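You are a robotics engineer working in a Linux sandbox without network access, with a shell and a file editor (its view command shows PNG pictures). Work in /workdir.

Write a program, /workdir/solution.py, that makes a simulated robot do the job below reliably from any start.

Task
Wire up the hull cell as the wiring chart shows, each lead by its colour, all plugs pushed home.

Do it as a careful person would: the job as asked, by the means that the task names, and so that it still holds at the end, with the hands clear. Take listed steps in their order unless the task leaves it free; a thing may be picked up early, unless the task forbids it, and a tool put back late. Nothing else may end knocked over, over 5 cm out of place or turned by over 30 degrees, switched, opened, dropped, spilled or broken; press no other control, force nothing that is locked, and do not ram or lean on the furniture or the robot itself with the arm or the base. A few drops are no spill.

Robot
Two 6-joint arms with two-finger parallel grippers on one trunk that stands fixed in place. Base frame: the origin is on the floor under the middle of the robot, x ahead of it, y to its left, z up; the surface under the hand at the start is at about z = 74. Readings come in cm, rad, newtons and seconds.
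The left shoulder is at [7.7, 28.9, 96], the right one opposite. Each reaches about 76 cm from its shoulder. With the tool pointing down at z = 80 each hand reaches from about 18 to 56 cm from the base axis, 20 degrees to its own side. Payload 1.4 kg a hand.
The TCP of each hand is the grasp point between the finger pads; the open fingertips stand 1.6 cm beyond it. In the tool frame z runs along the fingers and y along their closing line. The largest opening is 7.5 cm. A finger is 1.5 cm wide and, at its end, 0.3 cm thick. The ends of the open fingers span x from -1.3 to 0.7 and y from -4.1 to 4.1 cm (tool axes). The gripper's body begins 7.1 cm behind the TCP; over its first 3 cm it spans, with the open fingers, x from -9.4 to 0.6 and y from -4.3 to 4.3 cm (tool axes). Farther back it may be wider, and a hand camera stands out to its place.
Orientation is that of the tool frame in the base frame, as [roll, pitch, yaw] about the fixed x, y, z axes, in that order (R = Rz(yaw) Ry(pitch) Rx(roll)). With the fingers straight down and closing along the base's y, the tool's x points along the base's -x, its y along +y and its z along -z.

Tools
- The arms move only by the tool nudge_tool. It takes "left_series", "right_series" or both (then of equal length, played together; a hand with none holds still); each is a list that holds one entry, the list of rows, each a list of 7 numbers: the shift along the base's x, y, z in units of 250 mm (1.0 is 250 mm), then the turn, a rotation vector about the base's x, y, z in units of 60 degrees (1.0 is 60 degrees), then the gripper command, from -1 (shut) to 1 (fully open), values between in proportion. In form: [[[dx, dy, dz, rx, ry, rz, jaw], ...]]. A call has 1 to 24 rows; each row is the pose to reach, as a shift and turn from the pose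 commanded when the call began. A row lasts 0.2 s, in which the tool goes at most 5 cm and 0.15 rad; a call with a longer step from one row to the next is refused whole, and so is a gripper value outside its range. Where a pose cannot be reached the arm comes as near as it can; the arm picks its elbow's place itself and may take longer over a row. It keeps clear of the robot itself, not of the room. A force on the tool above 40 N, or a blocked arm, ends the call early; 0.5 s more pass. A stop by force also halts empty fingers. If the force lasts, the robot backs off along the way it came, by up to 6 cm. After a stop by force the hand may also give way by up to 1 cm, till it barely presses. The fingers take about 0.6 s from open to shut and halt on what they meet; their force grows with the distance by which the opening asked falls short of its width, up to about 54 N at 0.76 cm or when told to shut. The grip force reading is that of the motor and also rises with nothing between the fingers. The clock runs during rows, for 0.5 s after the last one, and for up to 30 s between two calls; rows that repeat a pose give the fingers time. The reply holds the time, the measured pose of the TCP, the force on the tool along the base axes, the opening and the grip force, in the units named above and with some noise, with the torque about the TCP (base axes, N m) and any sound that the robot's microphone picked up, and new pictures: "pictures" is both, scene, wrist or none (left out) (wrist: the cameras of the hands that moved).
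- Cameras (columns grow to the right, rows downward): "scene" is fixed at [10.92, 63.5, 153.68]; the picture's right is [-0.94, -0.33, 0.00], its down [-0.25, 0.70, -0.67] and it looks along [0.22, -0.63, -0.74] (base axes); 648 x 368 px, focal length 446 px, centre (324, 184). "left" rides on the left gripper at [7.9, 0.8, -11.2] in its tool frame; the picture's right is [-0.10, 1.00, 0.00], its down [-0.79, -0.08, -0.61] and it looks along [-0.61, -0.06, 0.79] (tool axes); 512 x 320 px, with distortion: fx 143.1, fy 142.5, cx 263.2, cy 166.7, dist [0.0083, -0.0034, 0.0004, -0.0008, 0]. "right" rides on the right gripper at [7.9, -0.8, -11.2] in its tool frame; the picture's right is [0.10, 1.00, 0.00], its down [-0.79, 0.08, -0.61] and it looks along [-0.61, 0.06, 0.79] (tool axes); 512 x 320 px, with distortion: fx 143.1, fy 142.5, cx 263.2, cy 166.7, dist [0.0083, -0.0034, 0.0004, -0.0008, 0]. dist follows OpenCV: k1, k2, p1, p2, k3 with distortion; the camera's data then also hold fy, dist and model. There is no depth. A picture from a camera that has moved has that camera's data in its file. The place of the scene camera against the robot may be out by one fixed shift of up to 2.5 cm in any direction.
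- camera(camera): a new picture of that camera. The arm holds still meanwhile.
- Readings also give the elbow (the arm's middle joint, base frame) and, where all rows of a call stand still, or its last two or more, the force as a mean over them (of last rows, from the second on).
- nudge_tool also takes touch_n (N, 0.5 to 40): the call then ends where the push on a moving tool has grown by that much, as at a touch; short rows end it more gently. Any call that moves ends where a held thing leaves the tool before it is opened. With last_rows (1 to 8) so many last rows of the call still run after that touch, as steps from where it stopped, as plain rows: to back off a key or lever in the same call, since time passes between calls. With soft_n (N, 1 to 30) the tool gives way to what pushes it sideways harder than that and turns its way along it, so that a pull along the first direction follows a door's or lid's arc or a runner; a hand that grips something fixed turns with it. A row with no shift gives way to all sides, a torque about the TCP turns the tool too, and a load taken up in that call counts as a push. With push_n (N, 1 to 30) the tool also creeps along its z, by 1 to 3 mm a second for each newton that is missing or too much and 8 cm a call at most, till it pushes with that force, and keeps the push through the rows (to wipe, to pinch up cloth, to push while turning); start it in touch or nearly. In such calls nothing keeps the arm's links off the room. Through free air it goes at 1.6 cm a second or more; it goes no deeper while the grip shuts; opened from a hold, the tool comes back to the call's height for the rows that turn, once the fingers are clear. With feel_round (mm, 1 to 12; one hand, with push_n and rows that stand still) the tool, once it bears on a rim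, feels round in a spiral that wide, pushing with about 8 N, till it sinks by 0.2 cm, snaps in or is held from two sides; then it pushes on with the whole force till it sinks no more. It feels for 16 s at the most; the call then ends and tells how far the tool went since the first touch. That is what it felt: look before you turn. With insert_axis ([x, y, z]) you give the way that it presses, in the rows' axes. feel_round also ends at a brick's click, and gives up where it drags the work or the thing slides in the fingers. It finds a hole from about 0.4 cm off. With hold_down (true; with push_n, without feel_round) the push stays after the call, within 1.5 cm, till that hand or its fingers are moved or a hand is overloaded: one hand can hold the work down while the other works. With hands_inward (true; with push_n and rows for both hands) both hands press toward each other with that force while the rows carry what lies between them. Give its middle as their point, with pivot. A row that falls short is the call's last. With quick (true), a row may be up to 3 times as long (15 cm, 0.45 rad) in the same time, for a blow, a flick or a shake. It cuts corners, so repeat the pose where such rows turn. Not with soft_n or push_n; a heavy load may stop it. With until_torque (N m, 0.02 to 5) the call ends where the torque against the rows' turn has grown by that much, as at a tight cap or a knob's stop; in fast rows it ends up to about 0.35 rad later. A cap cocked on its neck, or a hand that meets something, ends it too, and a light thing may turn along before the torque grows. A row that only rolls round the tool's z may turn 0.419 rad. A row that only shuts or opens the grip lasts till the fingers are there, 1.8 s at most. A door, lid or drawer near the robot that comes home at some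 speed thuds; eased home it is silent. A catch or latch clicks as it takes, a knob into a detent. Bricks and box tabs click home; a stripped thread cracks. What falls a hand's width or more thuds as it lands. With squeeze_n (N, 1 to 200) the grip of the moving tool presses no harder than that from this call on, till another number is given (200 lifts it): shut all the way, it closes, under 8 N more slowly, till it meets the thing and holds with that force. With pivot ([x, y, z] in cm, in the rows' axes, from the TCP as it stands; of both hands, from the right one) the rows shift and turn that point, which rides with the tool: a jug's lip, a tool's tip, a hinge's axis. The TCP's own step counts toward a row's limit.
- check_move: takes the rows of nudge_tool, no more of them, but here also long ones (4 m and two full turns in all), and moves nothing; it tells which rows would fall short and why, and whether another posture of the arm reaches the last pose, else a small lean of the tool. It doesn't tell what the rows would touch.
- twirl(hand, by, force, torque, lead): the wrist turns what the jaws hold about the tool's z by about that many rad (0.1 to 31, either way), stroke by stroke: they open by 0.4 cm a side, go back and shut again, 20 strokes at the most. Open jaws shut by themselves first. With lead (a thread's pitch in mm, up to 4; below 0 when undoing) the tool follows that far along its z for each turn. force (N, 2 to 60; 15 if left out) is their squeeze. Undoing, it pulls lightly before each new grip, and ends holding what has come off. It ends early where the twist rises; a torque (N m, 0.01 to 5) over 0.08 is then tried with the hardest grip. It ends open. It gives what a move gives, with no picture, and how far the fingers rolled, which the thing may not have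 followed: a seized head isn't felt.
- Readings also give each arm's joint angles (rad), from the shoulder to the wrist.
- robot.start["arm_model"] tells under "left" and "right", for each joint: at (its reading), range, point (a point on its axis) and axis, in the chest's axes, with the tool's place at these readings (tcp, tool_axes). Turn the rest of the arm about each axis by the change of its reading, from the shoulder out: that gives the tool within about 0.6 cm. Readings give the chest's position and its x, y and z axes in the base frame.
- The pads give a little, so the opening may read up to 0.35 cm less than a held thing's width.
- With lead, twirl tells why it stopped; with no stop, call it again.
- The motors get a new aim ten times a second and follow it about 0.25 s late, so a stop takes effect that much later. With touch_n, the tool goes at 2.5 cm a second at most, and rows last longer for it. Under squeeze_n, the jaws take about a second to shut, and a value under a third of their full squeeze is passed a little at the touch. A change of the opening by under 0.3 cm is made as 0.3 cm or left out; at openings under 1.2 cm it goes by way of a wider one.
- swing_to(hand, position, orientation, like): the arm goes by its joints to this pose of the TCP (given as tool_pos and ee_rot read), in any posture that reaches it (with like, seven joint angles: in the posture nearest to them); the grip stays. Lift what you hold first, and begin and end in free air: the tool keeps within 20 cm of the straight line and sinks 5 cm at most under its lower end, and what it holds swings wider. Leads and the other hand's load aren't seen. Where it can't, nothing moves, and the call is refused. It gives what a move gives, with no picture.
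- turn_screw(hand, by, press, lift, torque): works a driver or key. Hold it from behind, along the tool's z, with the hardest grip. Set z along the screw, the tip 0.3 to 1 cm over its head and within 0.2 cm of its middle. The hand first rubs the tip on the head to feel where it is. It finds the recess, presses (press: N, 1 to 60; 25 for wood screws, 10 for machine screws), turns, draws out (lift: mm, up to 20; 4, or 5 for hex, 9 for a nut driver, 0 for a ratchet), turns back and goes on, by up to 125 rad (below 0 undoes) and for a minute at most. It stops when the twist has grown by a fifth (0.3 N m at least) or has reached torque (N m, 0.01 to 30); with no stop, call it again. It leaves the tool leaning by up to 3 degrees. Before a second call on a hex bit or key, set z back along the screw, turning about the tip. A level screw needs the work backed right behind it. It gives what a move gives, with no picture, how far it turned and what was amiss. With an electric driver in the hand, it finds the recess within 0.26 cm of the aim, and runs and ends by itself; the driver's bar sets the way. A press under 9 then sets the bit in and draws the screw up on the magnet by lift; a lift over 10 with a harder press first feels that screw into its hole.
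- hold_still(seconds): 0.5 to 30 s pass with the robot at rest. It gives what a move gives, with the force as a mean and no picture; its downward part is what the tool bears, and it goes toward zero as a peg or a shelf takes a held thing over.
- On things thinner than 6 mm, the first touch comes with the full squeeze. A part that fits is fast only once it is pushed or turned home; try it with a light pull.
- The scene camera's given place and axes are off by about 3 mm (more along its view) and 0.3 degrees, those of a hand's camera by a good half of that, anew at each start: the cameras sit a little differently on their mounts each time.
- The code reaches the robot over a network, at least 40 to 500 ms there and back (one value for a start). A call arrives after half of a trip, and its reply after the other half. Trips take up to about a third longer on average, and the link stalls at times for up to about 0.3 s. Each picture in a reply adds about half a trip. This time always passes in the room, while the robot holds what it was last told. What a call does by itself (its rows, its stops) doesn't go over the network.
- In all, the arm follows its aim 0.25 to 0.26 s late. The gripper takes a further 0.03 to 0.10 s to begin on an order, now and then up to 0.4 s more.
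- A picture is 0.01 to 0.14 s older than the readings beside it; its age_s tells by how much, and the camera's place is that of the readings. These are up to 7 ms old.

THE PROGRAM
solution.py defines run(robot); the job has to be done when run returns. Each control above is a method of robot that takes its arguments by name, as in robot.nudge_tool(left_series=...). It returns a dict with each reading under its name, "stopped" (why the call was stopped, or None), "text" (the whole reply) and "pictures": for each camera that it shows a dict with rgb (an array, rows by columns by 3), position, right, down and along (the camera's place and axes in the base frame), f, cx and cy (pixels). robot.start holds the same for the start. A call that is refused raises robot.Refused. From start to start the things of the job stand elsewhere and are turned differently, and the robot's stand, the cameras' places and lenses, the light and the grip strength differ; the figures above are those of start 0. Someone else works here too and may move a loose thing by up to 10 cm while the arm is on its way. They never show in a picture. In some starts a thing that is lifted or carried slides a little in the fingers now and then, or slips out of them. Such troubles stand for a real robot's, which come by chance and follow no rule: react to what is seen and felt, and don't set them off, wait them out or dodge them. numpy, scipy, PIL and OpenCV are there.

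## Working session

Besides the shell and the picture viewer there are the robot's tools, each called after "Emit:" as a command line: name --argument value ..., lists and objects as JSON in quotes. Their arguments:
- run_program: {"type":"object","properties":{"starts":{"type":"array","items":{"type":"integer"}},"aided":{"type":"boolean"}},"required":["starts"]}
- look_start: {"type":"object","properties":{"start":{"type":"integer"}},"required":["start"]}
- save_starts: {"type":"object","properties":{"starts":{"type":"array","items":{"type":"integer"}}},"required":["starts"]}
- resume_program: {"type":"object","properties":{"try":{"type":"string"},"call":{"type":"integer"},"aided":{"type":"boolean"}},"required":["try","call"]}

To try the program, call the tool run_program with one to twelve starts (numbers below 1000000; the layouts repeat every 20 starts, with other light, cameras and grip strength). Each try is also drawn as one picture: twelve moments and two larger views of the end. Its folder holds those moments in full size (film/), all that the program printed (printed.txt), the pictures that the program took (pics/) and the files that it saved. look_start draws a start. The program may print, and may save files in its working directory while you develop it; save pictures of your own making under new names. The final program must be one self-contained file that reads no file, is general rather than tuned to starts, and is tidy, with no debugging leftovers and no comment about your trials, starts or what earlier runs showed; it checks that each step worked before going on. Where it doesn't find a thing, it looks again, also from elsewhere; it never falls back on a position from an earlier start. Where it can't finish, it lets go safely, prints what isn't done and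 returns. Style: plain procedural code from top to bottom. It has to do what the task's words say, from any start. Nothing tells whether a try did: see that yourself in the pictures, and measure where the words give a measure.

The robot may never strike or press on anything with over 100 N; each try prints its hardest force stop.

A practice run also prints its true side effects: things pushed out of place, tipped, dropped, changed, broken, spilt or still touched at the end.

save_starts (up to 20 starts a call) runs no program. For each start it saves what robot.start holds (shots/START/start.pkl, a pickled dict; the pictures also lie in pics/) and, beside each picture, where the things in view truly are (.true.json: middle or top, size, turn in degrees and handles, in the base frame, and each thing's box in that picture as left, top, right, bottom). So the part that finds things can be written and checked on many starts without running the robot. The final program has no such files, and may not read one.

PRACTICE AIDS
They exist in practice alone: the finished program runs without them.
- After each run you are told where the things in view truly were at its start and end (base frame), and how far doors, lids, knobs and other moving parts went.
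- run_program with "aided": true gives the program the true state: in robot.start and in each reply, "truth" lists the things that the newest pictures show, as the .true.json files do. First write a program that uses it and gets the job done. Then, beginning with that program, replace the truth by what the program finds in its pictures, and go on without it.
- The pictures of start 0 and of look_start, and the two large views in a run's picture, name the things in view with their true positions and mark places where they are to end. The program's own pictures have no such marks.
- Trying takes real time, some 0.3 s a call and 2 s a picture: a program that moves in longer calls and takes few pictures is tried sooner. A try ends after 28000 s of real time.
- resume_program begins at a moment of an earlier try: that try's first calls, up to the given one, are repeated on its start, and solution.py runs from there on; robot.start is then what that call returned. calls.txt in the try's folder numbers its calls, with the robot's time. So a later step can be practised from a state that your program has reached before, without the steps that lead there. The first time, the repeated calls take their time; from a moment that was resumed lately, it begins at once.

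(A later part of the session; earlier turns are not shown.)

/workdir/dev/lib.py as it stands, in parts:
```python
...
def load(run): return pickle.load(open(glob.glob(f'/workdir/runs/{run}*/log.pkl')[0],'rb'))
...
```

View /workdir/tmp/a.png

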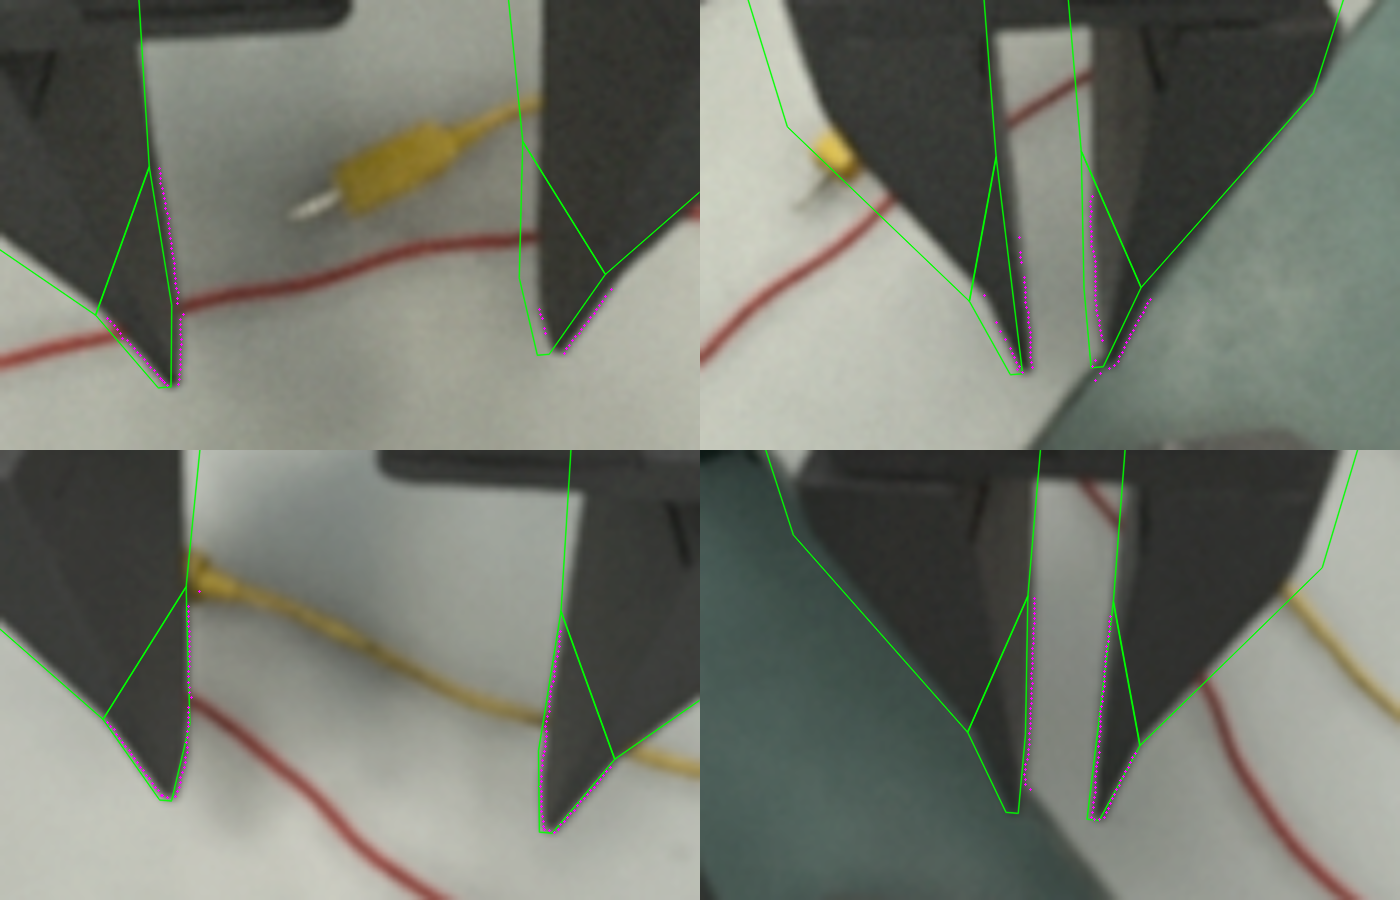

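```bash
cd /workdir; ls -la . parts dev runs; cat parts/a_head.py
```

```text
.:
total 40
drwxr-xr-x  9 agent agent 4096 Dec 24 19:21 .
drwxr-xr-x 22 root  root  4096 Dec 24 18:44 ..
drwxr-xr-x  2 agent agent 4096 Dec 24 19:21 dev
drwxr-xr-x  2 agent agent 4096 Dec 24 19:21 parts
drwxr-xr-x  2 agent agent 4096 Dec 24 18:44 pics
drwxr-xr-x 12 agent agent 4096 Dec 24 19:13 runs
drwxr-xr-x 22 agent agent 4096 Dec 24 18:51 shots
-rw-r--r--  1 agent agent 2698 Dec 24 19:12 solution.py
drwxr-xr-x  3 agent agent 4096 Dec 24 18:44 start0
drwxr-xr-x  2 agent agent 4096 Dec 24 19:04 tmp

dev:
total 92
drwxr-xr-x 2 agent agent 4096 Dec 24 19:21 .
drwxr-xr-x 9 agent agent 4096 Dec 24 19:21 ..
-rw-r--r-- 1 agent agent 3480 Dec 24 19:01 ba.py
-rw-r--r-- 1 agent agent 1399 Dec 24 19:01 ba2.py
-rw-r--r-- 1 agent agent 1614 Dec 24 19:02 ba3.py
-rw-r--r-- 1 agent agent 1902 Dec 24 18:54 base.py
-rw-r--r-- 1 agent agent 1018 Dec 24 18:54 e1.py
-rw-r--r-- 1 agent agent  988 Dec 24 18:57 e2.py
-rw-r--r-- 1 agent agent  840 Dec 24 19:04 e3.py
-rw-r--r-- 1 agent agent  920 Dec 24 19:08 e4.py
-rw-r--r-- 1 agent agent  796 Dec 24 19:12 e5.py
-rw-r--r-- 1 agent agent 1393 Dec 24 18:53 kin.py
-rw-r--r-- 1 agent agent 1463 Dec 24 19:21 lib.py
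-rw-r--r-- 1 agent agent  749 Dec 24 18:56 mont.py
-rw-r--r-- 1 agent agent  672 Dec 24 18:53 reach.py
-rw-r--r-- 1 agent agent  599 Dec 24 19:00 t1.py
-rw-r--r-- 1 agent agent  297 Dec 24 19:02 t2.py
-rw-r--r-- 1 agent agent  634 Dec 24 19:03 t3.py
-rw-r--r-- 1 agent agent 1280 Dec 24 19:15 t4.py
-rw-r--r-- 1 agent agent 1319 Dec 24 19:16 t5.py
-rw-r--r-- 1 agent agent 1041 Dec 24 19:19 t6.py
-rw-r--r-- 1 agent agent  413 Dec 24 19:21 t7.py
-rw-r--r-- 1 agent agent 1383 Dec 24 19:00 vis.py

parts:
total 32
drwxr-xr-x 2 agent agent 4096 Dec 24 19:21 .
drwxr-xr-x 9 agent agent 4096 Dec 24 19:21 ..
-rw-r--r-- 1 agent agent 8745 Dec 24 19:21 a_head.py
-rw-r--r-- 1 agent agent 1066 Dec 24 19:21 b_shapes.py
-rw-r--r-- 1 agent agent 5950 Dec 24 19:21 c_vision.py

runs:
total 48
drwxr-xr-x 12 agent agent 4096 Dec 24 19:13 .
drwxr-xr-x  9 agent agent 4096 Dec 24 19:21 ..
drwxr-xr-x  3 agent agent 4096 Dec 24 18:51 002_start1
drwxr-xr-x  4 agent agent 4096 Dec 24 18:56 003_start0
drwxr-xr-x  4 agent agent 4096 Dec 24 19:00 004_start0
drwxr-xr-x  4 agent agent 4096 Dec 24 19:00 004_start1
drwxr-xr-x  4 agent agent 4096 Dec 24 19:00 004_start4
drwxr-xr-x  4 agent agent 4096 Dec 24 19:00 004_start7
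drwxr-xr-x  4 agent agent 4096 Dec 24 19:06 005_start0
drwxr-xr-x  4 agent agent 4096 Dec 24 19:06 005_start4
drwxr-xr-x  4 agent agent 4096 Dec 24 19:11 006_start0
drwxr-xr-x  4 agent agent 4096 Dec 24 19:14 007_start9
"""Wire up the Hull cell: put both plugs of each lead into the sockets that the chart names.

Lengths are in cm, angles in rad, poses are 4 x 4 matrices in the base frame. A plug's frame has its
origin in the middle of the body and x along the pin. A device's frame has its origin on the table
under the middle of the front panel and x pointing into the device.
"""
import itertools

import cv2
import numpy as np
from scipy import ndimage
from scipy.optimize import least_squares
from scipy.spatial.transform import Rotation

DEG = np.pi / 180
HANDS = ("left", "right")
SIDE = {"left": 1, "right": -1}
OTHER = {"left": "right", "right": "left"}
TABLE = 74.0

# The wiring chart, left socket first. Each socket is ringed in the colour of its lead.
CHART = {"black": ("MINUS", "CATHODE"), "blue": ("HEAT", "HEATER"),
         "yellow": ("ANODE", "OUT"), "red": ("PLUS", "IN")}
LEAD_LENGTH = {"black": 42.0, "blue": 42.0, "yellow": 34.0, "red": 50.0}
# Depth, width and height of each device.
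DEVICES = {"rectifier": (16.0, 18.0, 10.3), "hull cell": (12.0, 17.0, 14.2), "ammeter": (11.0, 12.5, 12.8)}
# Device, ring colour and distance to the left of the panel's middle.
SOCKETS = {"MINUS": ("rectifier", "black", 5.5), "HEAT": ("rectifier", "blue", 0.0),
           "PLUS": ("rectifier", "red", -5.5), "CATHODE": ("hull cell", "black", 5.5),
           "HEATER": ("hull cell", "blue", 0.0), "ANODE": ("hull cell", "yellow", -5.5),
           "OUT": ("ammeter", "yellow", 3.0), "IN": ("ammeter", "red", -3.0)}
SOCKET_HEIGHT = 4.3
RING_RADIUS = 1.0
BODY = 1.5      # half the length of a plug's body
HALF = 0.7      # half its width
PIN = 1.6       # length of the pin
SLEEVE = 1.2    # length of the sleeve round the cord

JOINTS = [0, 1, 3, 4, 5, 6]
FRICTION = np.array([0.006, 0.014, 0.006, 0.009, 0.012, 0.006])    # how far each joint trails its aim
STIFFNESS = np.array([80.0, 80.0, 80.0, 12.0, 12.0, 12.0])         # N m per rad
BACKLASH = np.array([0.1, 0.15, 0.15, 0.3, 0.4, 0.4]) * DEG        # play that the readings don't show


# ---------------------------------------------------------------- geometry

def turn(vector):
    return cv2.Rodrigues(np.asarray(vector, float))[0]


def turn_vector(rotation):
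    return cv2.Rodrigues(np.ascontiguousarray(rotation))[0].ravel()


def pose(position=(0, 0, 0), rotation=np.eye(3)):
    matrix = np.eye(4)
    matrix[:3, :3], matrix[:3, 3] = rotation, position
    return matrix


def flat_pose(x, y, z, yaw):
    return pose((x, y, z), turn((0, 0, yaw)))


def inverse(frame):
    return pose(-frame[:3, 3] @ frame[:3, :3], frame[:3, :3].T)


def carry(frame, points):
    return np.asarray(points, float) @ frame[:3, :3].T + frame[:3, 3]


def shifted(frame, shift):
    return pose(frame[:3, 3] + shift, frame[:3, :3])


def difference(goal, frame):
    """Shift and rotation vector that take frame to goal."""
    return np.r_[goal[:3, 3] - frame[:3, 3], turn_vector(goal[:3, :3] @ frame[:3, :3].T)]


def between(frame, goal, share):
    step = difference(goal, frame) * share
    return pose(frame[:3, 3] + step[:3], turn(step[3:]) @ frame[:3, :3])


def heading(frame):
    return np.arctan2(frame[1, 0], frame[0, 0])


def wrapped(angle):
    return (angle + np.pi) % (2 * np.pi) - np.pi


def hand_pose(position, yaw=0.0, tilt=0.0, lean=0.0):
    """Fingers down, tilted forward, leant about the forward line, then turned by yaw."""
    return pose(position, turn((0, 0, yaw)) @ turn((lean, 0, 0)) @ turn((0, -tilt, 0)) @ np.diag([-1.0, 1, -1]))


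def box_distance(points, box):
    """Signed distance of points from a box given as (frame, low corner, high corner)."""
    frame, low, high = box
    local = carry(inverse(frame), points)
    out = np.maximum(np.subtract(low, local), np.subtract(local, high))
    return np.linalg.norm(np.maximum(out, 0), axis=-1) + np.minimum(out.max(-1), 0)


def box_hides(eye, points, box):
    """Which points lie behind the box when seen from eye."""
    frame, low, high = box
    start = carry(inverse(frame), eye)
    ray = carry(inverse(frame), points) - start + 1e-9
    a, b = (low - start) / ray, (high - start) / ray
    enter, leave = np.minimum(a, b).max(-1), np.maximum(a, b).min(-1)
    return (enter < leave) & (enter < 1) & (leave > 0)


# ---------------------------------------------------------------- arm model

def forward(arm, joints):
    """Tool pose, and a point on and the direction of each joint's axis."""
    rotation, shift = np.eye(3), np.zeros(3)
    points, axes = np.empty((6, 3)), np.empty((6, 3))
    for j in range(6):
        points[j], axes[j] = rotation @ arm["points"][j] + shift, rotation @ arm["axes"][j]
        step = turn(axes[j] * (joints[j] - arm["at"][j]))
        rotation, shift = step @ rotation, step @ (shift - points[j]) + points[j]
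    return pose(shift, rotation) @ arm["tool"], points, axes


def jacobian(arm, joints):
    tool, points, axes = forward(arm, joints)
    return tool, np.vstack([np.cross(axes, tool[:3, 3] - points).T, axes.T])


def solve(arm, goal, joints, margin=0.0):
    """Joint angles that put the tool at goal and keep margin from the limits, or None."""
    weight = np.array([0.05, 0.05, 0.05, 1, 1, 1])
    for _ in range(40):
        tool, slope = jacobian(arm, joints)
        error, slope = difference(goal, tool) * weight, slope * weight[:, None]
        if np.abs(error).max() < 1e-4:
            return joints
        step = np.linalg.solve(slope.T @ slope + 3e-4 * np.eye(6), slope.T @ error)
        new = np.clip(joints + step * min(1, 0.5 / np.abs(step).max()), arm["low"] + margin, arm["high"] - margin)
        if np.abs(new - joints).max() < 0.02 * min(np.abs(error).max(), 0.1):
            return None
        joints = new
    return None


def read_pose(reply, hand):
    return pose(reply[hand + "_tool_pos"], Rotation.from_euler("xyz", reply[hand + "_ee_rot"]).as_matrix())


def new_arm(start, hand):
    model = start["arm_model"][hand]
    chest = pose(start["chest position"], np.array(start["chest axes"]).T)
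    axes = np.array(model["axis"])[JOINTS] @ chest[:3, :3].T
    low, high = np.array(model["range"])[JOINTS].T
    tool_axes = Rotation.from_matrix(np.array(model["tool_axes"]).T).as_matrix()
    picture = start["pictures"][hand]
    camera_axes = np.array([picture["right"], picture["down"], picture["along"]]).T
    camera = pose(picture["position"], Rotation.from_matrix(camera_axes).as_matrix())
    return {"at": np.array(model["at"])[JOINTS], "low": low, "high": high,
            "points": carry(chest, np.array(model["point"])[JOINTS]),
            "axes": axes / np.linalg.norm(axes, axis=1, keepdims=True),
            "tool": chest @ pose(model["tcp"], tool_axes),
            "mount": inverse(read_pose(start, hand)) @ camera,
            "ahead": np.zeros(6), "slack": np.zeros(6), "opening": start[hand + "_finger_gap"], "held": None}


def new_job(robot):
    """All that is known. The state holds each arm's six joint offsets and each device's x, y and yaw."""
    spread = np.tile(np.array([1, 2, 2, 3, 2, 4]) * DEG, 2)
    job = {"robot": robot, "arms": {hand: new_arm(robot.start, hand) for hand in HANDS},
           "state": np.zeros(21), "covariance": np.diag(np.r_[spread, np.tile([30, 30, 1], 3)] ** 2),
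           "found": set(), "plugged": {}, "loose": []}
    take_in(job, robot.start)
    return job


def take_in(job, reply):
    """Store a reply; the joint angles are refined by the tool's pose, which is read more finely."""
    job["reply"] = reply
    for hand, arm in job["arms"].items():
        joints = np.array(reply[hand + "_joint angles"])[JOINTS]
        tool, slope = jacobian(arm, joints)
        weight = np.array([0.3, 0.3, 0.3, 1, 1, 1])
        slope, error = slope * weight[:, None], difference(read_pose(reply, hand), tool) * weight
        arm["joints"] = joints + np.linalg.solve(slope.T @ slope + 0.1 * np.eye(6), slope.T @ error)
        arm["gap"] = reply[hand + "_finger_gap"]


def arm_part(hand):
    return slice(6 * HANDS.index(hand), 6 * HANDS.index(hand) + 6)


def device_part(device):
    return slice(12 + 3 * list(DEVICES).index(device), 15 + 3 * list(DEVICES).index(device))


def true_joints(job, hand):
    arm = job["arms"][hand]
    return arm["joints"] + job["state"][arm_part(hand)] + arm["slack"]


def tool_pose(job, hand):
    return forward(job["arms"][hand], true_joints(job, hand))[0]


def device_pose(state, device):
    x, y, yaw = state[device_part(device)]
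    return flat_pose(x, y, TABLE, yaw)


def socket_pose(state, socket):
    device, _, offset = SOCKETS[socket]
    return device_pose(state, device) @ pose((0, offset, SOCKET_HEIGHT))


def sockets_of(device):
    return [socket for socket in SOCKETS if SOCKETS[socket][0] == device]
```

```bash
cd /workdir; cat parts/b_shapes.py parts/c_vision.py; cat dev/lib.py
```

```text
# ---------------------------------------------------------------- shapes

def circle(x, radius, count=16):
    angles = np.arange(count) * 2 * np.pi / count
    return np.c_[np.full(count, x), radius * np.cos(angles), radius * np.sin(angles)]


def plug_shape():
    """The corners of a plug's two convex parts: the body with its rounded edges, and the sleeve."""
    signs = np.array(list(itertools.product((-1, 1), repeat=3)))
    body = np.vstack([signs * (np.array([BODY, HALF, HALF]) - 0.09 * (1 - row)) for row in np.eye(3)])
    return [body, np.vstack([circle(-BODY, 0.45), circle(-BODY - SLEEVE, 0.3)])]


def finger_shape(gap):
    """The corners of the convex parts of the fingers in the tool frame: both tips, then both roots."""
    tip = [(0.7, 0.0, 1.6), (0.7, 0.25, 1.6), (-1.3, 0.1, 1.6), (0.45, 0.85, -0.75), (-3.2, 0.2, -0.75)]
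    root = [(0.45, 0.85, -0.75), (-3.2, 0.2, -0.75), (0.45, 2.8, -5.0), (0.7, 2.6, -7.0), (-9.4, 0.2, -4.8)]
    return [(np.array(part) + (0, gap / 2, 0)) * (1, side, 1) for part in (tip, root) for side in (1, -1)]


# ---------------------------------------------------------------- pictures

def new_view(job, hand, picture):
    """A hand camera's picture with its pose and colour maps.

    "tone" is near 1 on a lead's colour whatever the shade; "level" mixes linearly and serves for edges.
    """
    rgb = picture["rgb"].astype(np.float32)
    grey = rgb.mean(2)
    low, high = np.percentile(grey, (55, 95))
    red, green, blue = np.moveaxis(rgb / np.median(rgb[(grey >= low) & (grey <= high)], axis=0), 2, 0)
    top = np.maximum(np.maximum(red, green), blue)
    level = {"red": red - np.maximum(green, blue), "yellow": np.minimum(red, green) - blue,
             "blue": blue - 0.75 * red - 0.25 * green, "black": 1 - (red + green + blue) / 3}
    tone = {colour: np.clip((level[colour] / (top + 0.08) - floor) / 0.25, 0, 1)
            for colour, floor in (("red", 0.22), ("yellow", 0.2), ("blue", 0.2))}
    tone["black"] = np.clip((0.62 - top) / 0.2, 0, 1) * (1 - np.max(list(tone.values()), axis=0))
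    arm, tool = job["arms"][hand], tool_pose(job, hand)
    return {"hand": hand, "lens": picture, "tone": tone, "level": level, "bright": top, "gap": arm["gap"],
            "tool": tool, "camera": tool @ arm["mount"]}


def project(lens, camera, points):
    local = (points - camera[:3, 3]) @ camera[:3, :3]
    depth = np.maximum(local[..., 2], 1e-2)
    a, b = local[..., 0] / depth, local[..., 1] / depth
    k1, k2, p1, p2, k3 = lens["dist"]
    r2 = np.minimum(a * a + b * b, 6)
    scale = 1 + r2 * (k1 + r2 * (k2 + r2 * k3))
    return np.stack([lens["cx"] + lens["f"] * (a * scale + 2 * p1 * a * b + p2 * (r2 + 2 * a * a)),
                     lens["cy"] + lens["fy"] * (b * scale + 2 * p2 * a * b + p1 * (r2 + 2 * b * b))], -1)


def pixels_of(view, points):
    return project(view["lens"], view["camera"], points)


def rays_of(view, pixels):
    """Base frame directions through pixels, scaled to unit depth."""
    lens = view["lens"]
    matrix = np.array([[lens["f"], 0, lens["cx"]], [0, lens["fy"], lens["cy"]], [0, 0, 1]])
    plain = cv2.undistortPoints(np.asarray(pixels, float)[:, None], matrix, np.asarray(lens["dist"], float))[:, 0]
    return np.c_[plain, np.ones(len(plain))] @ view["camera"][:3, :3].T


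def sample(image, pixels, beyond=0.0):
    return ndimage.map_coordinates(image, [pixels[..., 1], pixels[..., 0]], order=1, cval=beyond)


def outline(pixels):
    return pixels[cv2.convexHull(pixels.astype(np.float32), returnPoints=False).ravel()]


def outlines(view, frame, parts):
    return [outline(pixels_of(view, carry(frame, part))) for part in parts]


def sides(polygon):
    """Each side's length and outward normal."""
    side = np.roll(polygon, -1, 0) - polygon
    length = np.hypot(*side.T) + 1e-9
    return length, np.c_[side[:, 1], -side[:, 0]] / length[:, None]


def outside(polygons, pixels):
    """How far pixels lie outside a union of convex polygons (below 0: inside)."""
    distance = np.full(pixels.shape[:-1], 1e3)
    for polygon in polygons:
        normals = sides(polygon)[1]
        distance = np.minimum(distance, (pixels @ normals.T - (polygon * normals).sum(1)).max(-1))
    return distance


def rim(polygons):
    """Points about a pixel apart round the union of polygons, with their outward normals."""
    points, normals = [], []
    for polygon in polygons:
        length, normal = sides(polygon)
        ends = np.cumsum(length)
        spots = np.linspace(0, ends[-1], int(np.clip(ends[-1], 16, 200)), endpoint=False)
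        side = np.searchsorted(ends, spots)
        back = (ends[side] - spots) / length[side]
        points.append(polygon[side] * back[:, None] + np.roll(polygon, -1, 0)[side] * (1 - back[:, None]))
        normals.append(normal[side])
    points, normals = np.vstack(points), np.vstack(normals)
    free = outside(polygons, points + normals) > 0.3
    return points[free], normals[free]


def edges_near(view, colour, polygons, covers, reach):
    """Where the colour ends, within reach of the polygons' rim and clear of the covers."""
    points, normals = rim(polygons)
    steps = np.arange(-reach - 1, reach + 1.01, 0.5)
    profile = sample(view["level"][colour], points[:, None] + normals[:, None] * steps[:, None], np.nan)
    fall = np.nan_to_num(profile[:, :-2] - profile[:, 2:])
    best = fall[:, 1:-1].argmax(1) + 1
    before, peak, after = (fall[np.arange(len(fall)), best + k] for k in (-1, 0, 1))
    offset = steps[best + 1] + 0.25 * (after - before) / np.maximum(2 * peak - before - after, 1e-6)
    edges = points + normals * offset[:, None]
    good = (peak >= np.maximum(before, after)) & (peak > 0.035)
    good &= sample(view["tone"][colour], edges - 1.5 * normals) > 0.3
    good &= sample(view["tone"][colour], edges + 2 * normals, 1.0) < 0.6
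    return edges[good & (np.minimum(outside(covers, edges), outside(covers, edges + 1.5 * normals)) > 1)]


def fit_outline(view, colour, shape, guess, spread, covers, reaches=(2.5, 1.5, 1.5)):
    """Fit the numbers that shape() turns into polygons to the colour's edges.

    Returns the numbers, their covariance and how many edge points agree, or None.
    """
    guess, spread = np.r_[guess, 0.0], np.r_[spread, 0.15]
    change = np.zeros(len(guess))

    def misfit(change):
        numbers = guess + change * spread
        error = (outside(shape(numbers[:-1]), edges) - numbers[-1]) / 0.4
        return np.r_[error / (1 + error ** 2) ** 0.35, change]

    for reach in reaches:
        edges = edges_near(view, colour, shape((guess + change * spread)[:-1]), covers, reach)
        if len(edges) < 6:
            return None
        result = least_squares(misfit, change, method="lm", xtol=1e-3, ftol=1e-3, max_nfev=100)
        change = result.x
    covariance = np.linalg.inv(result.jac.T @ result.jac) * np.outer(spread, spread)
    agree = int((np.abs(result.fun[:len(edges)]) < 1.1).sum())
    return (guess + change * spread)[:-1], covariance[:-1, :-1], agree

import glob,pickle,sys,types,numpy as np,cv2
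np.set_printoptions(precision=2,suppress=True,linewidth=200)
src=''.join(open(f).read() for f in sorted(glob.glob('/workdir/parts/[a-y]_*.py')))
def note(*a):pass
exec(compile(src,'parts','exec'),globals())
def load(run): return pickle.load(open(glob.glob(f'/workdir/runs/{run}*/log.pkl')[0],'rb'))
def job_of(start): return new_job(types.SimpleNamespace(start=start))
def shot(i): return pickle.load(open(f'/workdir/shots/{i}/start.pkl','rb'))
def draw(view,polys,pts=(),box=None,s=5,size=50,gamma=.8):
    P=np.vstack(polys) if len(polys) else None
    if box is None:c=P.mean(0).astype(int);box=(c[0]-size,c[1]-size*3//4,c[0]+size,c[1]+size*3//4)
    x0,y0,x1,y1=box
    a=cv2.copyMakeBorder(view['lens']['rgb'][...,::-1].copy(),200,200,200,200,0)[y0+200:y1+200,x0+200:x1+200]
    a=cv2.resize((255*(a/255.)**gamma).astype(np.uint8),None,fx=s,fy=s,interpolation=cv2.INTER_CUBIC)
    for p in polys:cv2.polylines(a,[np.round(((p-[x0,y0]+.5)*s-.5)*8).astype(np.int32)],True,(0,255,0),1,cv2.LINE_AA,3)
    for p in pts:cv2.circle(a,tuple(np.round((p-[x0,y0]+.5)*s-.5).astype(int).tolist()),1,(255,0,255),-1)
    return np.ascontiguousarray(a[::-1,::-1])
def label(a,t):cv2.putText(a,t,(3,13),0,.45,(255,0,255),1);return a
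def sheet(ims,cols,f='/workdir/tmp/a.png'):
    ims=list(ims)
    while len(ims)%cols:ims.append(ims[0]*0)
    cv2.imwrite(f,np.vstack([np.hstack(ims[i:i+cols]) for i in range(0,len(ims),cols)]))
```

```bash
cd /workdir; cat dev/base.py dev/e5.py dev/kin.py dev/mont.py; cat dev/t7.py
```

```text
import pickle
import numpy as np, cv2
from scipy.spatial.transform import Rotation as Rot
np.set_printoptions(precision=2,suppress=True,linewidth=200)
def rv(v): return Rot.from_rotvec(v).as_matrix()
def hand_rot(yaw,tilt,roll=0.0):
    return rv([0,0,np.radians(yaw)])@rv([np.radians(roll),0,0])@rv([0,-np.radians(tilt),0])@np.diag([-1.,1,-1])
S={'log':[]}
def keep(r,tag=''):
    S['r']=r; S['log'].append((tag,dict(r))); return r
def pose(h):
    r=S['r']; return np.array(r[h+'_tool_pos']),Rot.from_euler('xyz',r[h+'_ee_rot']).as_matrix()
def rows_call(h,rows,tag='',**kw):
    rr=[[*(np.array(d)/25),*(np.array(w)/np.radians(60)),j] for d,w,j in rows]
    rr=[[float(x) for x in r] for r in rr]
    S['jaw'][h]=rows[-1][2]
    return keep(S['robot'].nudge_tool(**{h+'_series':[rr]},**kw),tag)
def shift(h,d,w=(0,0,0),jaw=None,step=3.5,hold=0,**kw):
    d=np.array(d,float);w=np.array(w,float)
    jaw=S['jaw'][h] if jaw is None else jaw
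    n=max(1,int(np.ceil(max(np.linalg.norm(d)/step,np.linalg.norm(w)/0.13))))
    while n>24-hold:
        k=20; rows_call(h,[(d*i/n,w*i/n,jaw) for i in range(1,k+1)]); d=d*(n-k)/n; w=w*(n-k)/n; n-=k
    return rows_call(h,[(d*i/n,w*i/n,jaw) for i in range(1,n+1)]+[(d,w,jaw)]*hold,**kw)
def goto(h,p,R,**kw):
    p0,R0=pose(h)
    return shift(h,np.array(p)-p0,Rot.from_matrix(R@R0.T).as_rotvec(),**kw)
def cam(c,tag=''):
    r=S['robot'].camera(camera=c); S['log'].append((tag,dict(r))); return r
def show(h,msg=''):
    r=S['r']; print(msg,'t',r['time'],h,r[h+'_tool_pos'],r[h+'_ee_rot'],'F',r[h+'_ft_force'],'M',r[h+'_moment'],'gap',r[h+'_finger_gap'],r[h+'_grip_force'],r['stopped'])
def run(robot):
    S['robot']=robot; keep(robot.start,'start'); S['jaw']={h:robot.start[h+'_finger_gap']/3.75-1 for h in ('left','right')}
    S['jaw']={h:min(1,v) for h,v in S['jaw'].items()}
    try: main(robot)
    finally: pickle.dump(S['log'],open('log.pkl','wb'))
def main(robot):
    for h,s in (('left',1),('right',-1)):
        o='right' if h=='left' else 'left'
        goto(o,[22,-45*s,100],hand_rot(-20*s,0))
        for pos,yaw,tilt in (([30,6*s,80],-20*s,-25),([24,6*s,82],-50*s,-15)):
            goto(h,pos,hand_rot(yaw,tilt))
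            for gap in (7.5,4,1.4,0):
                shift(h,[0,0,0],jaw=gap/3.75-1,hold=3,pictures='wrist',tag='')
        goto(h,[28,35*s,98],hand_rot(0,0),jaw=1)
    goto('left',[40,14,82],hand_rot(0,45),jaw=1.4/3.75-1);goto('left',[40,14,82],hand_rot(0,45))
    goto('right',[33,-8,94],hand_rot(90,45),hold=2,pictures='both');cam('left')
    goto('right',[36,-2,90],hand_rot(90,50),hold=2,pictures='both')
    goto('left',[36,30,95],hand_rot(0,0))
    goto('right',[36,-14,98],hand_rot(110,20),hold=2,pictures='both')
import numpy as np, pickle, json
from scipy.spatial.transform import Rotation as Rot
def rv(v): return Rot.from_rotvec(v).as_matrix()
def hand_rot(yaw,tilt,roll=0.0):
    return rv([0,0,yaw])@rv([roll,0,0])@rv([0,-tilt,0])@np.diag([-1.,1,-1])
IDX=[0,1,3,4,5,6]
def fk(m,q,ch=np.array([0,0,96.])):
    R=np.eye(3);t=np.zeros(3);pts=[];axs=[]
    for k,i in enumerate(IDX):
        p=R@np.array(m['point'][i])+t;a=R@np.array(m['axis'][i]);a/=np.linalg.norm(a)
        pts.append(p+ch);axs.append(a)
        Q=rv(a*(q[k]-m['at'][i]));R=Q@R;t=Q@(t-p)+p
    return R@np.array(m['tcp'])+t+ch,R@np.array(m['tool_axes']).T,np.array(pts),np.array(axs)
def ik(m,p,R,q=None,it=60):
    lo,hi=np.array(m['range'])[IDX].T
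    if q is None:q=np.array(m['at'])[IDX]
    q=q.copy()
    for _ in range(it):
        pp,RR,pts,axs=fk(m,q)
        e=np.r_[(p-pp)/20,Rot.from_matrix(R@RR.T).as_rotvec()]
        if np.abs(e).max()<1e-4:break
        J=np.vstack([np.cross(axs,pp-pts).T/20,axs.T])
        dq=np.linalg.solve(J.T@J+1e-3*np.eye(6),J.T@e)
        q=np.clip(q+dq*min(1,.3/np.abs(dq).max()),lo,hi)
    return q,np.linalg.norm(e[:3])*20,np.linalg.norm(e[3:])
def things(i):
    T={}
    for c in ('scene','left','right'):
        for t in json.load(open(f'/workdir/shots/{i}/pics/000_{c}.true.json'))['things']:
            T[(t['name'],tuple(t['centre']))]=t
    return [t for k,t in sorted(T.items())]
import sys,cv2,numpy as np
# mont.py out scale cols crop(x0,y0,x1,y1|-) flip files...
out,sc,cols,crop,flip=sys.argv[1:6];sc=float(sc);cols=int(cols)
ims=[]
for f in sys.argv[6:]:
    a=cv2.imread(f)
    if crop!='-':
        x0,y0,x1,y1=map(int,crop.split(','));a=a[y0:y1,x0:x1]
    if flip=='1':a=a[::-1,::-1]
    a=cv2.resize(np.ascontiguousarray(a),None,fx=sc,fy=sc,interpolation=cv2.INTER_CUBIC)
    cv2.putText(a,f.split('/')[-1][:-4],(3,14),0,.5,(255,0,255),1)
    ims.append(a)
H=max(a.shape[0] for a in ims);W=max(a.shape[1] for a in ims)
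ims=[cv2.copyMakeBorder(a,0,H-a.shape[0],0,W-a.shape[1],0) for a in ims]
while len(ims)%cols:ims.append(ims[0]*0)
cv2.imwrite(out,np.vstack([np.hstack(ims[i:i+cols]) for i in range(0,len(ims),cols)]))
from lib import *
L=load('007');job=job_of(L[0][1]);ims=[]
for h in HANDS:
    rs=[r for t,r in L if r.get('pictures') and h in r['pictures'] and h+'_finger_gap' in r][1:9]
    for r in (rs[0],rs[6]):
        take_in(job,r);v=new_view(job,h,r['pictures'][h]);P=outlines(v,v['tool'],finger_shape(v['gap']))
        ims.append(draw(v,P,edges_near(v,'black',P[:2],P[2:],2.5),box=(195,130,335,220),s=5))
sheet(ims,2)
```

View /workdir/start0/pics/000_scene.png

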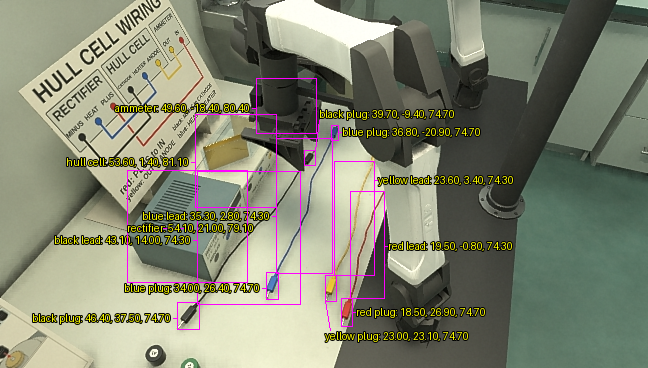

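```bash
cd /workdir; cat dev/ba.py; python -c "
import json
for t in json.load(open('shots/0/pics/000_scene.true.json'))['things']: print(t)
"; ls runs/006_start0/pics | head -40
```

```text
from vis import *
from kin import things
import itertools,sys
DEV={'rectifier':(8,[('black',5.5),('blue',0),('red',-5.5)]),'hull cell':(6,[('black',5.5),('blue',0),('yellow',-5.5)]),'ammeter':(5.5,[('yellow',3),('red',-3)])}
def landmarks(start):
    T=things(start%20);L=[]
    for t in T:
        if t['name'] in DEV:
            d,ss=DEV[t['name']];a=np.radians(t['yaw']+90);n=np.array([np.cos(a),np.sin(a),0]);u=np.array([-n[1],n[0],0])
            for c,o in ss:
                X=np.array(t['centre'])-n*d+u*o;X[2]=78.5;L.append((c,'s',X,t['name']))
    for t in T:
        if 'plug' in t['name']:
            c=t['name'].split()[0];ld=[l for l in T if l['name']==c+' lead'][0]
            e=min(np.array(ld['corners']),key=lambda e:np.linalg.norm(e-t['centre']));d=np.array(t['centre'])-e;d[2]=0;d/=np.linalg.norm(d)
            L.append((c,'p',np.array(t['centre'])-.25*d,d))
    return L
def blobs(p):
    m=maps(p['rgb']);B=[]
    for c in ('red','yellow','blue'):
        M=m[c]>.36;lab,n=ndi.label(M);D=ndi.distance_transform_edt(M)
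        for i,s in enumerate(ndi.find_objects(lab)):
            k=lab[s]==i+1;F=ndi.binary_fill_holes(k)
            if F.sum()<8:continue
            ys,xs=np.nonzero(F);ev=np.linalg.eigvalsh(np.cov(xs,ys)+np.eye(2)/12)
            if abs(F.sum()/(4*np.pi*np.sqrt(ev.prod()))-1)<.045 and ev[1]/ev[0]<6 and s[0].start>0 and s[1].start>0 and s[0].stop<320 and s[1].stop<512:
                s2=(slice(max(0,s[0].start-2),s[0].stop+2),slice(max(0,s[1].start-2),s[1].stop+2));F2=ndi.binary_fill_holes(lab[s2]==i+1)
                top=np.median(m[c][s2][F2]);w=np.clip((m[c][s2]/top-.15)/.7,0,1)*ndi.binary_dilation(F2,iterations=2);w[ndi.binary_erosion(F2)]=1
                cy,cx=ndi.center_of_mass(w);B.append((c,'s',np.array([cx+s2[1].start,cy+s2[0].start]),np.sqrt(ev[1])*2))
            else:
                d=D[s]*k
                for _ in range(2):
                    r=d.max()
                    if r<2:break
                    y,x=np.unravel_index(d.argmax(),d.shape);l2,_=ndi.label(d>r*.72);core=l2==l2[y,x]
                    if core.sum()<14*r*r:
                        cy,cx=ndi.center_of_mass(core*d);B.append((c,'p',np.array([cx+s[1].start,cy+s[0].start]),r))
                    d=d*~ndi.binary_dilation(core,iterations=int(3*r)+1)
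    return B
def assoc(p,L,B):
    R0=camR(p);t0=p['position'];best=(0,None)
    X=np.array([l[2] for l in L]);Xc=(X-t0)@R0;U=projc(p,Xc)
    pairs=[(i,j) for i,l in enumerate(L) for j,b in enumerate(B) if l[:2]==b[:2] and Xc[i,2]>4 and np.linalg.norm(U[i]-b[2])<60
           and .55<b[3]/(p['f']/Xc[i,2]*(1 if l[1]=='s' else .9))<1.7]
    if len(pairs)<4:return None
    I=np.array([i for i,j in pairs]);O=np.array([B[j][2] for i,j in pairs])
    f=lambda x:proj(p,X[I],rv(x[:3])@R0,t0+x[3:])-O
    x=np.zeros(6)
    for sc in (20,8,3,1.5):
        x=least_squares(lambda x:np.r_[(f(x)/np.sqrt(1+(f(x)**2).sum(1,keepdims=True)/sc**2)).ravel(),x[:3]/.1*sc/3,x[3:]/2*sc/3],x).x
    e=np.linalg.norm(f(x),axis=1);ok=e<4
    return x,I[ok],O[ok]
if __name__=='__main__':
  out={}
  for st in (0,1,4,7):
    L=landmarks(st);V=[]
    for t,r in load(f'004_start{st}'):
        for h in ('left','right'):
            if r.get('pictures') and h in r['pictures']:
                p=r['pictures'][h];a=assoc(p,L,blobs(p))
                if a and len(a[1])>=5:V.append((h,r,p,*a))
    out[st]=(L,V);print(st,len(V),[len(v[4]) for v in V])
  pickle.dump(out,open('../tmp/assoc.pkl','wb'))
{'name': 'red lead', 'centre': [19.5, -0.8, 74.3], 'corners': [[20.1, -25.8, 74.7], [20.1, -25.8, 74.7], [18.6, 24.2, 74.7], [18.6, 24.2, 74.7]], 'top_z': 74.7, 'box': [350, 191, 384, 298]}
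{'name': 'red plug', 'centre': [18.5, 26.9, 74.7], 'size': [1.4, 1.4, 5.8], 'yaw': 66.0, 'tilt': 90, 'foot_top_z': [74.0, 75.4], 'box': [341, 298, 352, 326]}
{'name': 'red plug', 'centre': [20.2, -28.5, 74.7], 'size': [1.4, 1.4, 5.8], 'yaw': 100.0, 'tilt': 90, 'foot_top_z': [74.0, 75.4]}
{'name': 'yellow lead', 'centre': [23.6, 3.4, 74.3], 'corners': [[24.2, -13.6, 74.7], [24.2, -13.6, 74.7], [23.0, 20.4, 74.7], [23.0, 20.4, 74.7]], 'top_z': 74.7, 'box': [334, 161, 374, 275]}
{'name': 'yellow plug', 'centre': [23.0, 23.1, 74.7], 'size': [1.4, 1.4, 5.8], 'yaw': 125.0, 'tilt': 90, 'foot_top_z': [74.0, 75.4], 'box': [325, 275, 336, 301]}
{'name': 'yellow plug', 'centre': [24.3, -16.3, 74.7], 'size': [1.4, 1.4, 5.8], 'yaw': 102.0, 'tilt': 90, 'foot_top_z': [74.0, 75.4]}
{'name': 'black lead', 'centre': [43.1, 14.0, 74.3], 'corners': [[40.1, -6.8, 74.7], [46.0, 34.8, 74.7], [46.0, 34.8, 74.7], [40.1, -6.8, 74.7]], 'top_z': 74.7, 'box': [197, 171, 300, 304]}
{'name': 'black plug', 'centre': [46.4, 37.5, 74.7], 'size': [1.4, 1.4, 5.8], 'yaw': 7.0, 'tilt': 90, 'foot_top_z': [74.0, 75.4], 'box': [177, 302, 199, 329]}
{'name': 'black plug', 'centre': [39.7, -9.4, 74.7], 'size': [1.4, 1.4, 5.8], 'yaw': 56.0, 'tilt': 90, 'foot_top_z': [74.0, 75.4], 'box': [304, 150, 315, 165]}
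{'name': 'blue lead', 'centre': [35.3, 2.8, 74.3], 'corners': [[36.6, -18.2, 74.7], [36.6, -18.2, 74.7], [34.2, 23.7, 74.7], [34.2, 23.7, 74.7]], 'top_z': 74.7, 'box': [276, 138, 332, 273]}
{'name': 'blue plug', 'centre': [34.0, 26.4, 74.7], 'size': [1.4, 1.4, 5.8], 'yaw': 97.0, 'tilt': 90, 'foot_top_z': [74.0, 75.4], 'box': [266, 272, 278, 299]}
{'name': 'blue plug', 'centre': [36.8, -20.9, 74.7], 'size': [1.4, 1.4, 5.8], 'yaw': 95.0, 'tilt': 90, 'foot_top_z': [74.0, 75.4], 'box': [331, 125, 338, 140]}
{'name': 'ammeter', 'centre': [49.6, -18.4, 80.4], 'size': [12.5, 11.0, 12.8], 'yaw': -106.0, 'tilt': 0, 'foot_top_z': [74.0, 86.8], 'box': [256, 78, 316, 133]}
{'name': 'rectifier', 'centre': [54.1, 21.0, 79.1], 'size': [18.0, 16.0, 10.3], 'yaw': -87.0, 'tilt': 0, 'foot_top_z': [74.0, 84.3], 'box': [127, 170, 247, 282]}
{'name': 'hull cell', 'centre': [53.6, 1.4, 81.1], 'size': [17.0, 12.0, 14.2], 'yaw': -91.0, 'tilt': 0, 'foot_top_z': [74.0, 88.2], 'box': [195, 114, 276, 207]}
{'name': 'green specimen', 'centre': [33.5, 46.0, 75.2], 'size': [3.0, 3.0, 2.4], 'yaw': 58.0, 'tilt': 0, 'foot_top_z': [74.0, 76.4]}
000_left.json
000_left.png
000_right.json
000_right.png
000_scene.json
000_scene.png
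005_left.json
005_left.png
005_scene.json
005_scene.png
012_left.json
012_left.png
015_left.json
015_left.png
019_left.json
019_left.png
021_left.json
021_left.png
025_left.json
025_left.png
025_scene.json
025_scene.png
032_left.json
032_left.png
035_left.json
035_left.png
039_left.json
039_left.png
041_left.json
041_left.png
045_left.json
045_left.png
045_scene.json
045_scene.png
052_left.json
052_left.png
055_left.json
055_left.png
059_left.json
059_left.png
```

```bash
cd /workdir; ls runs/004_start1/pics/*.png | wc -l; python dev/mont.py tmp/a.png 1 3 - 1 $(ls runs/004_start1/pics/*_left.png | sed -n '2,13p'); cat dev/e2.py
```

```text
41
def main(robot):
    T={t['name']:t for t in robot.start['truth']}
    fx=min(T[n]['centre'][0] for n in ('rectifier','hull cell','ammeter') if n in T)-9
    cy=T['hull cell']['centre'][1]
    for h,s in (('left',1),('right',-1)):
        o='right' if h=='left' else 'left'
        goto(o,[22,-45*s,100],hand_rot(-20*s,0))
        P=[(fx-10,cy+15*s,93,0,45),(fx-10,cy,90,0,45),(fx-10,cy-12*s,92,0,45),(fx-6,cy-12*s,84,-10*s,45),(fx-6,cy,84,0,45),(fx-6,cy+14*s,84,0,45),(fx-6,cy+14*s,84,20*s,45),(fx-6,cy+14*s,86,-30*s,45),
           (fx-8,cy+8*s,92,-30*s,30),(fx-12,cy+8*s,96,0,20),(fx-12,cy+8*s,96,30*s,20),(fx-12,cy+8*s,96,-40*s,20),(fx-12,cy-8*s,96,-40*s,35),(fx-14,cy-10*s,88,-60*s,45),(fx-14,cy-14*s,84,-90*s,45),(fx-14,cy+5*s,84,-70*s,45),(fx-12,cy+10*s,97,0,0),(fx-12,cy+30*s,90,-20*s,30),(fx-10,cy+32*s,88,-40*s,45)]
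        for x,y,z,yaw,tilt in P:
            goto(h,[x,y,z],hand_rot(yaw,tilt),hold=2,pictures='wrist',tag=h); show(h)
        goto(h,[28,35*s,98],hand_rot(0,0))
```

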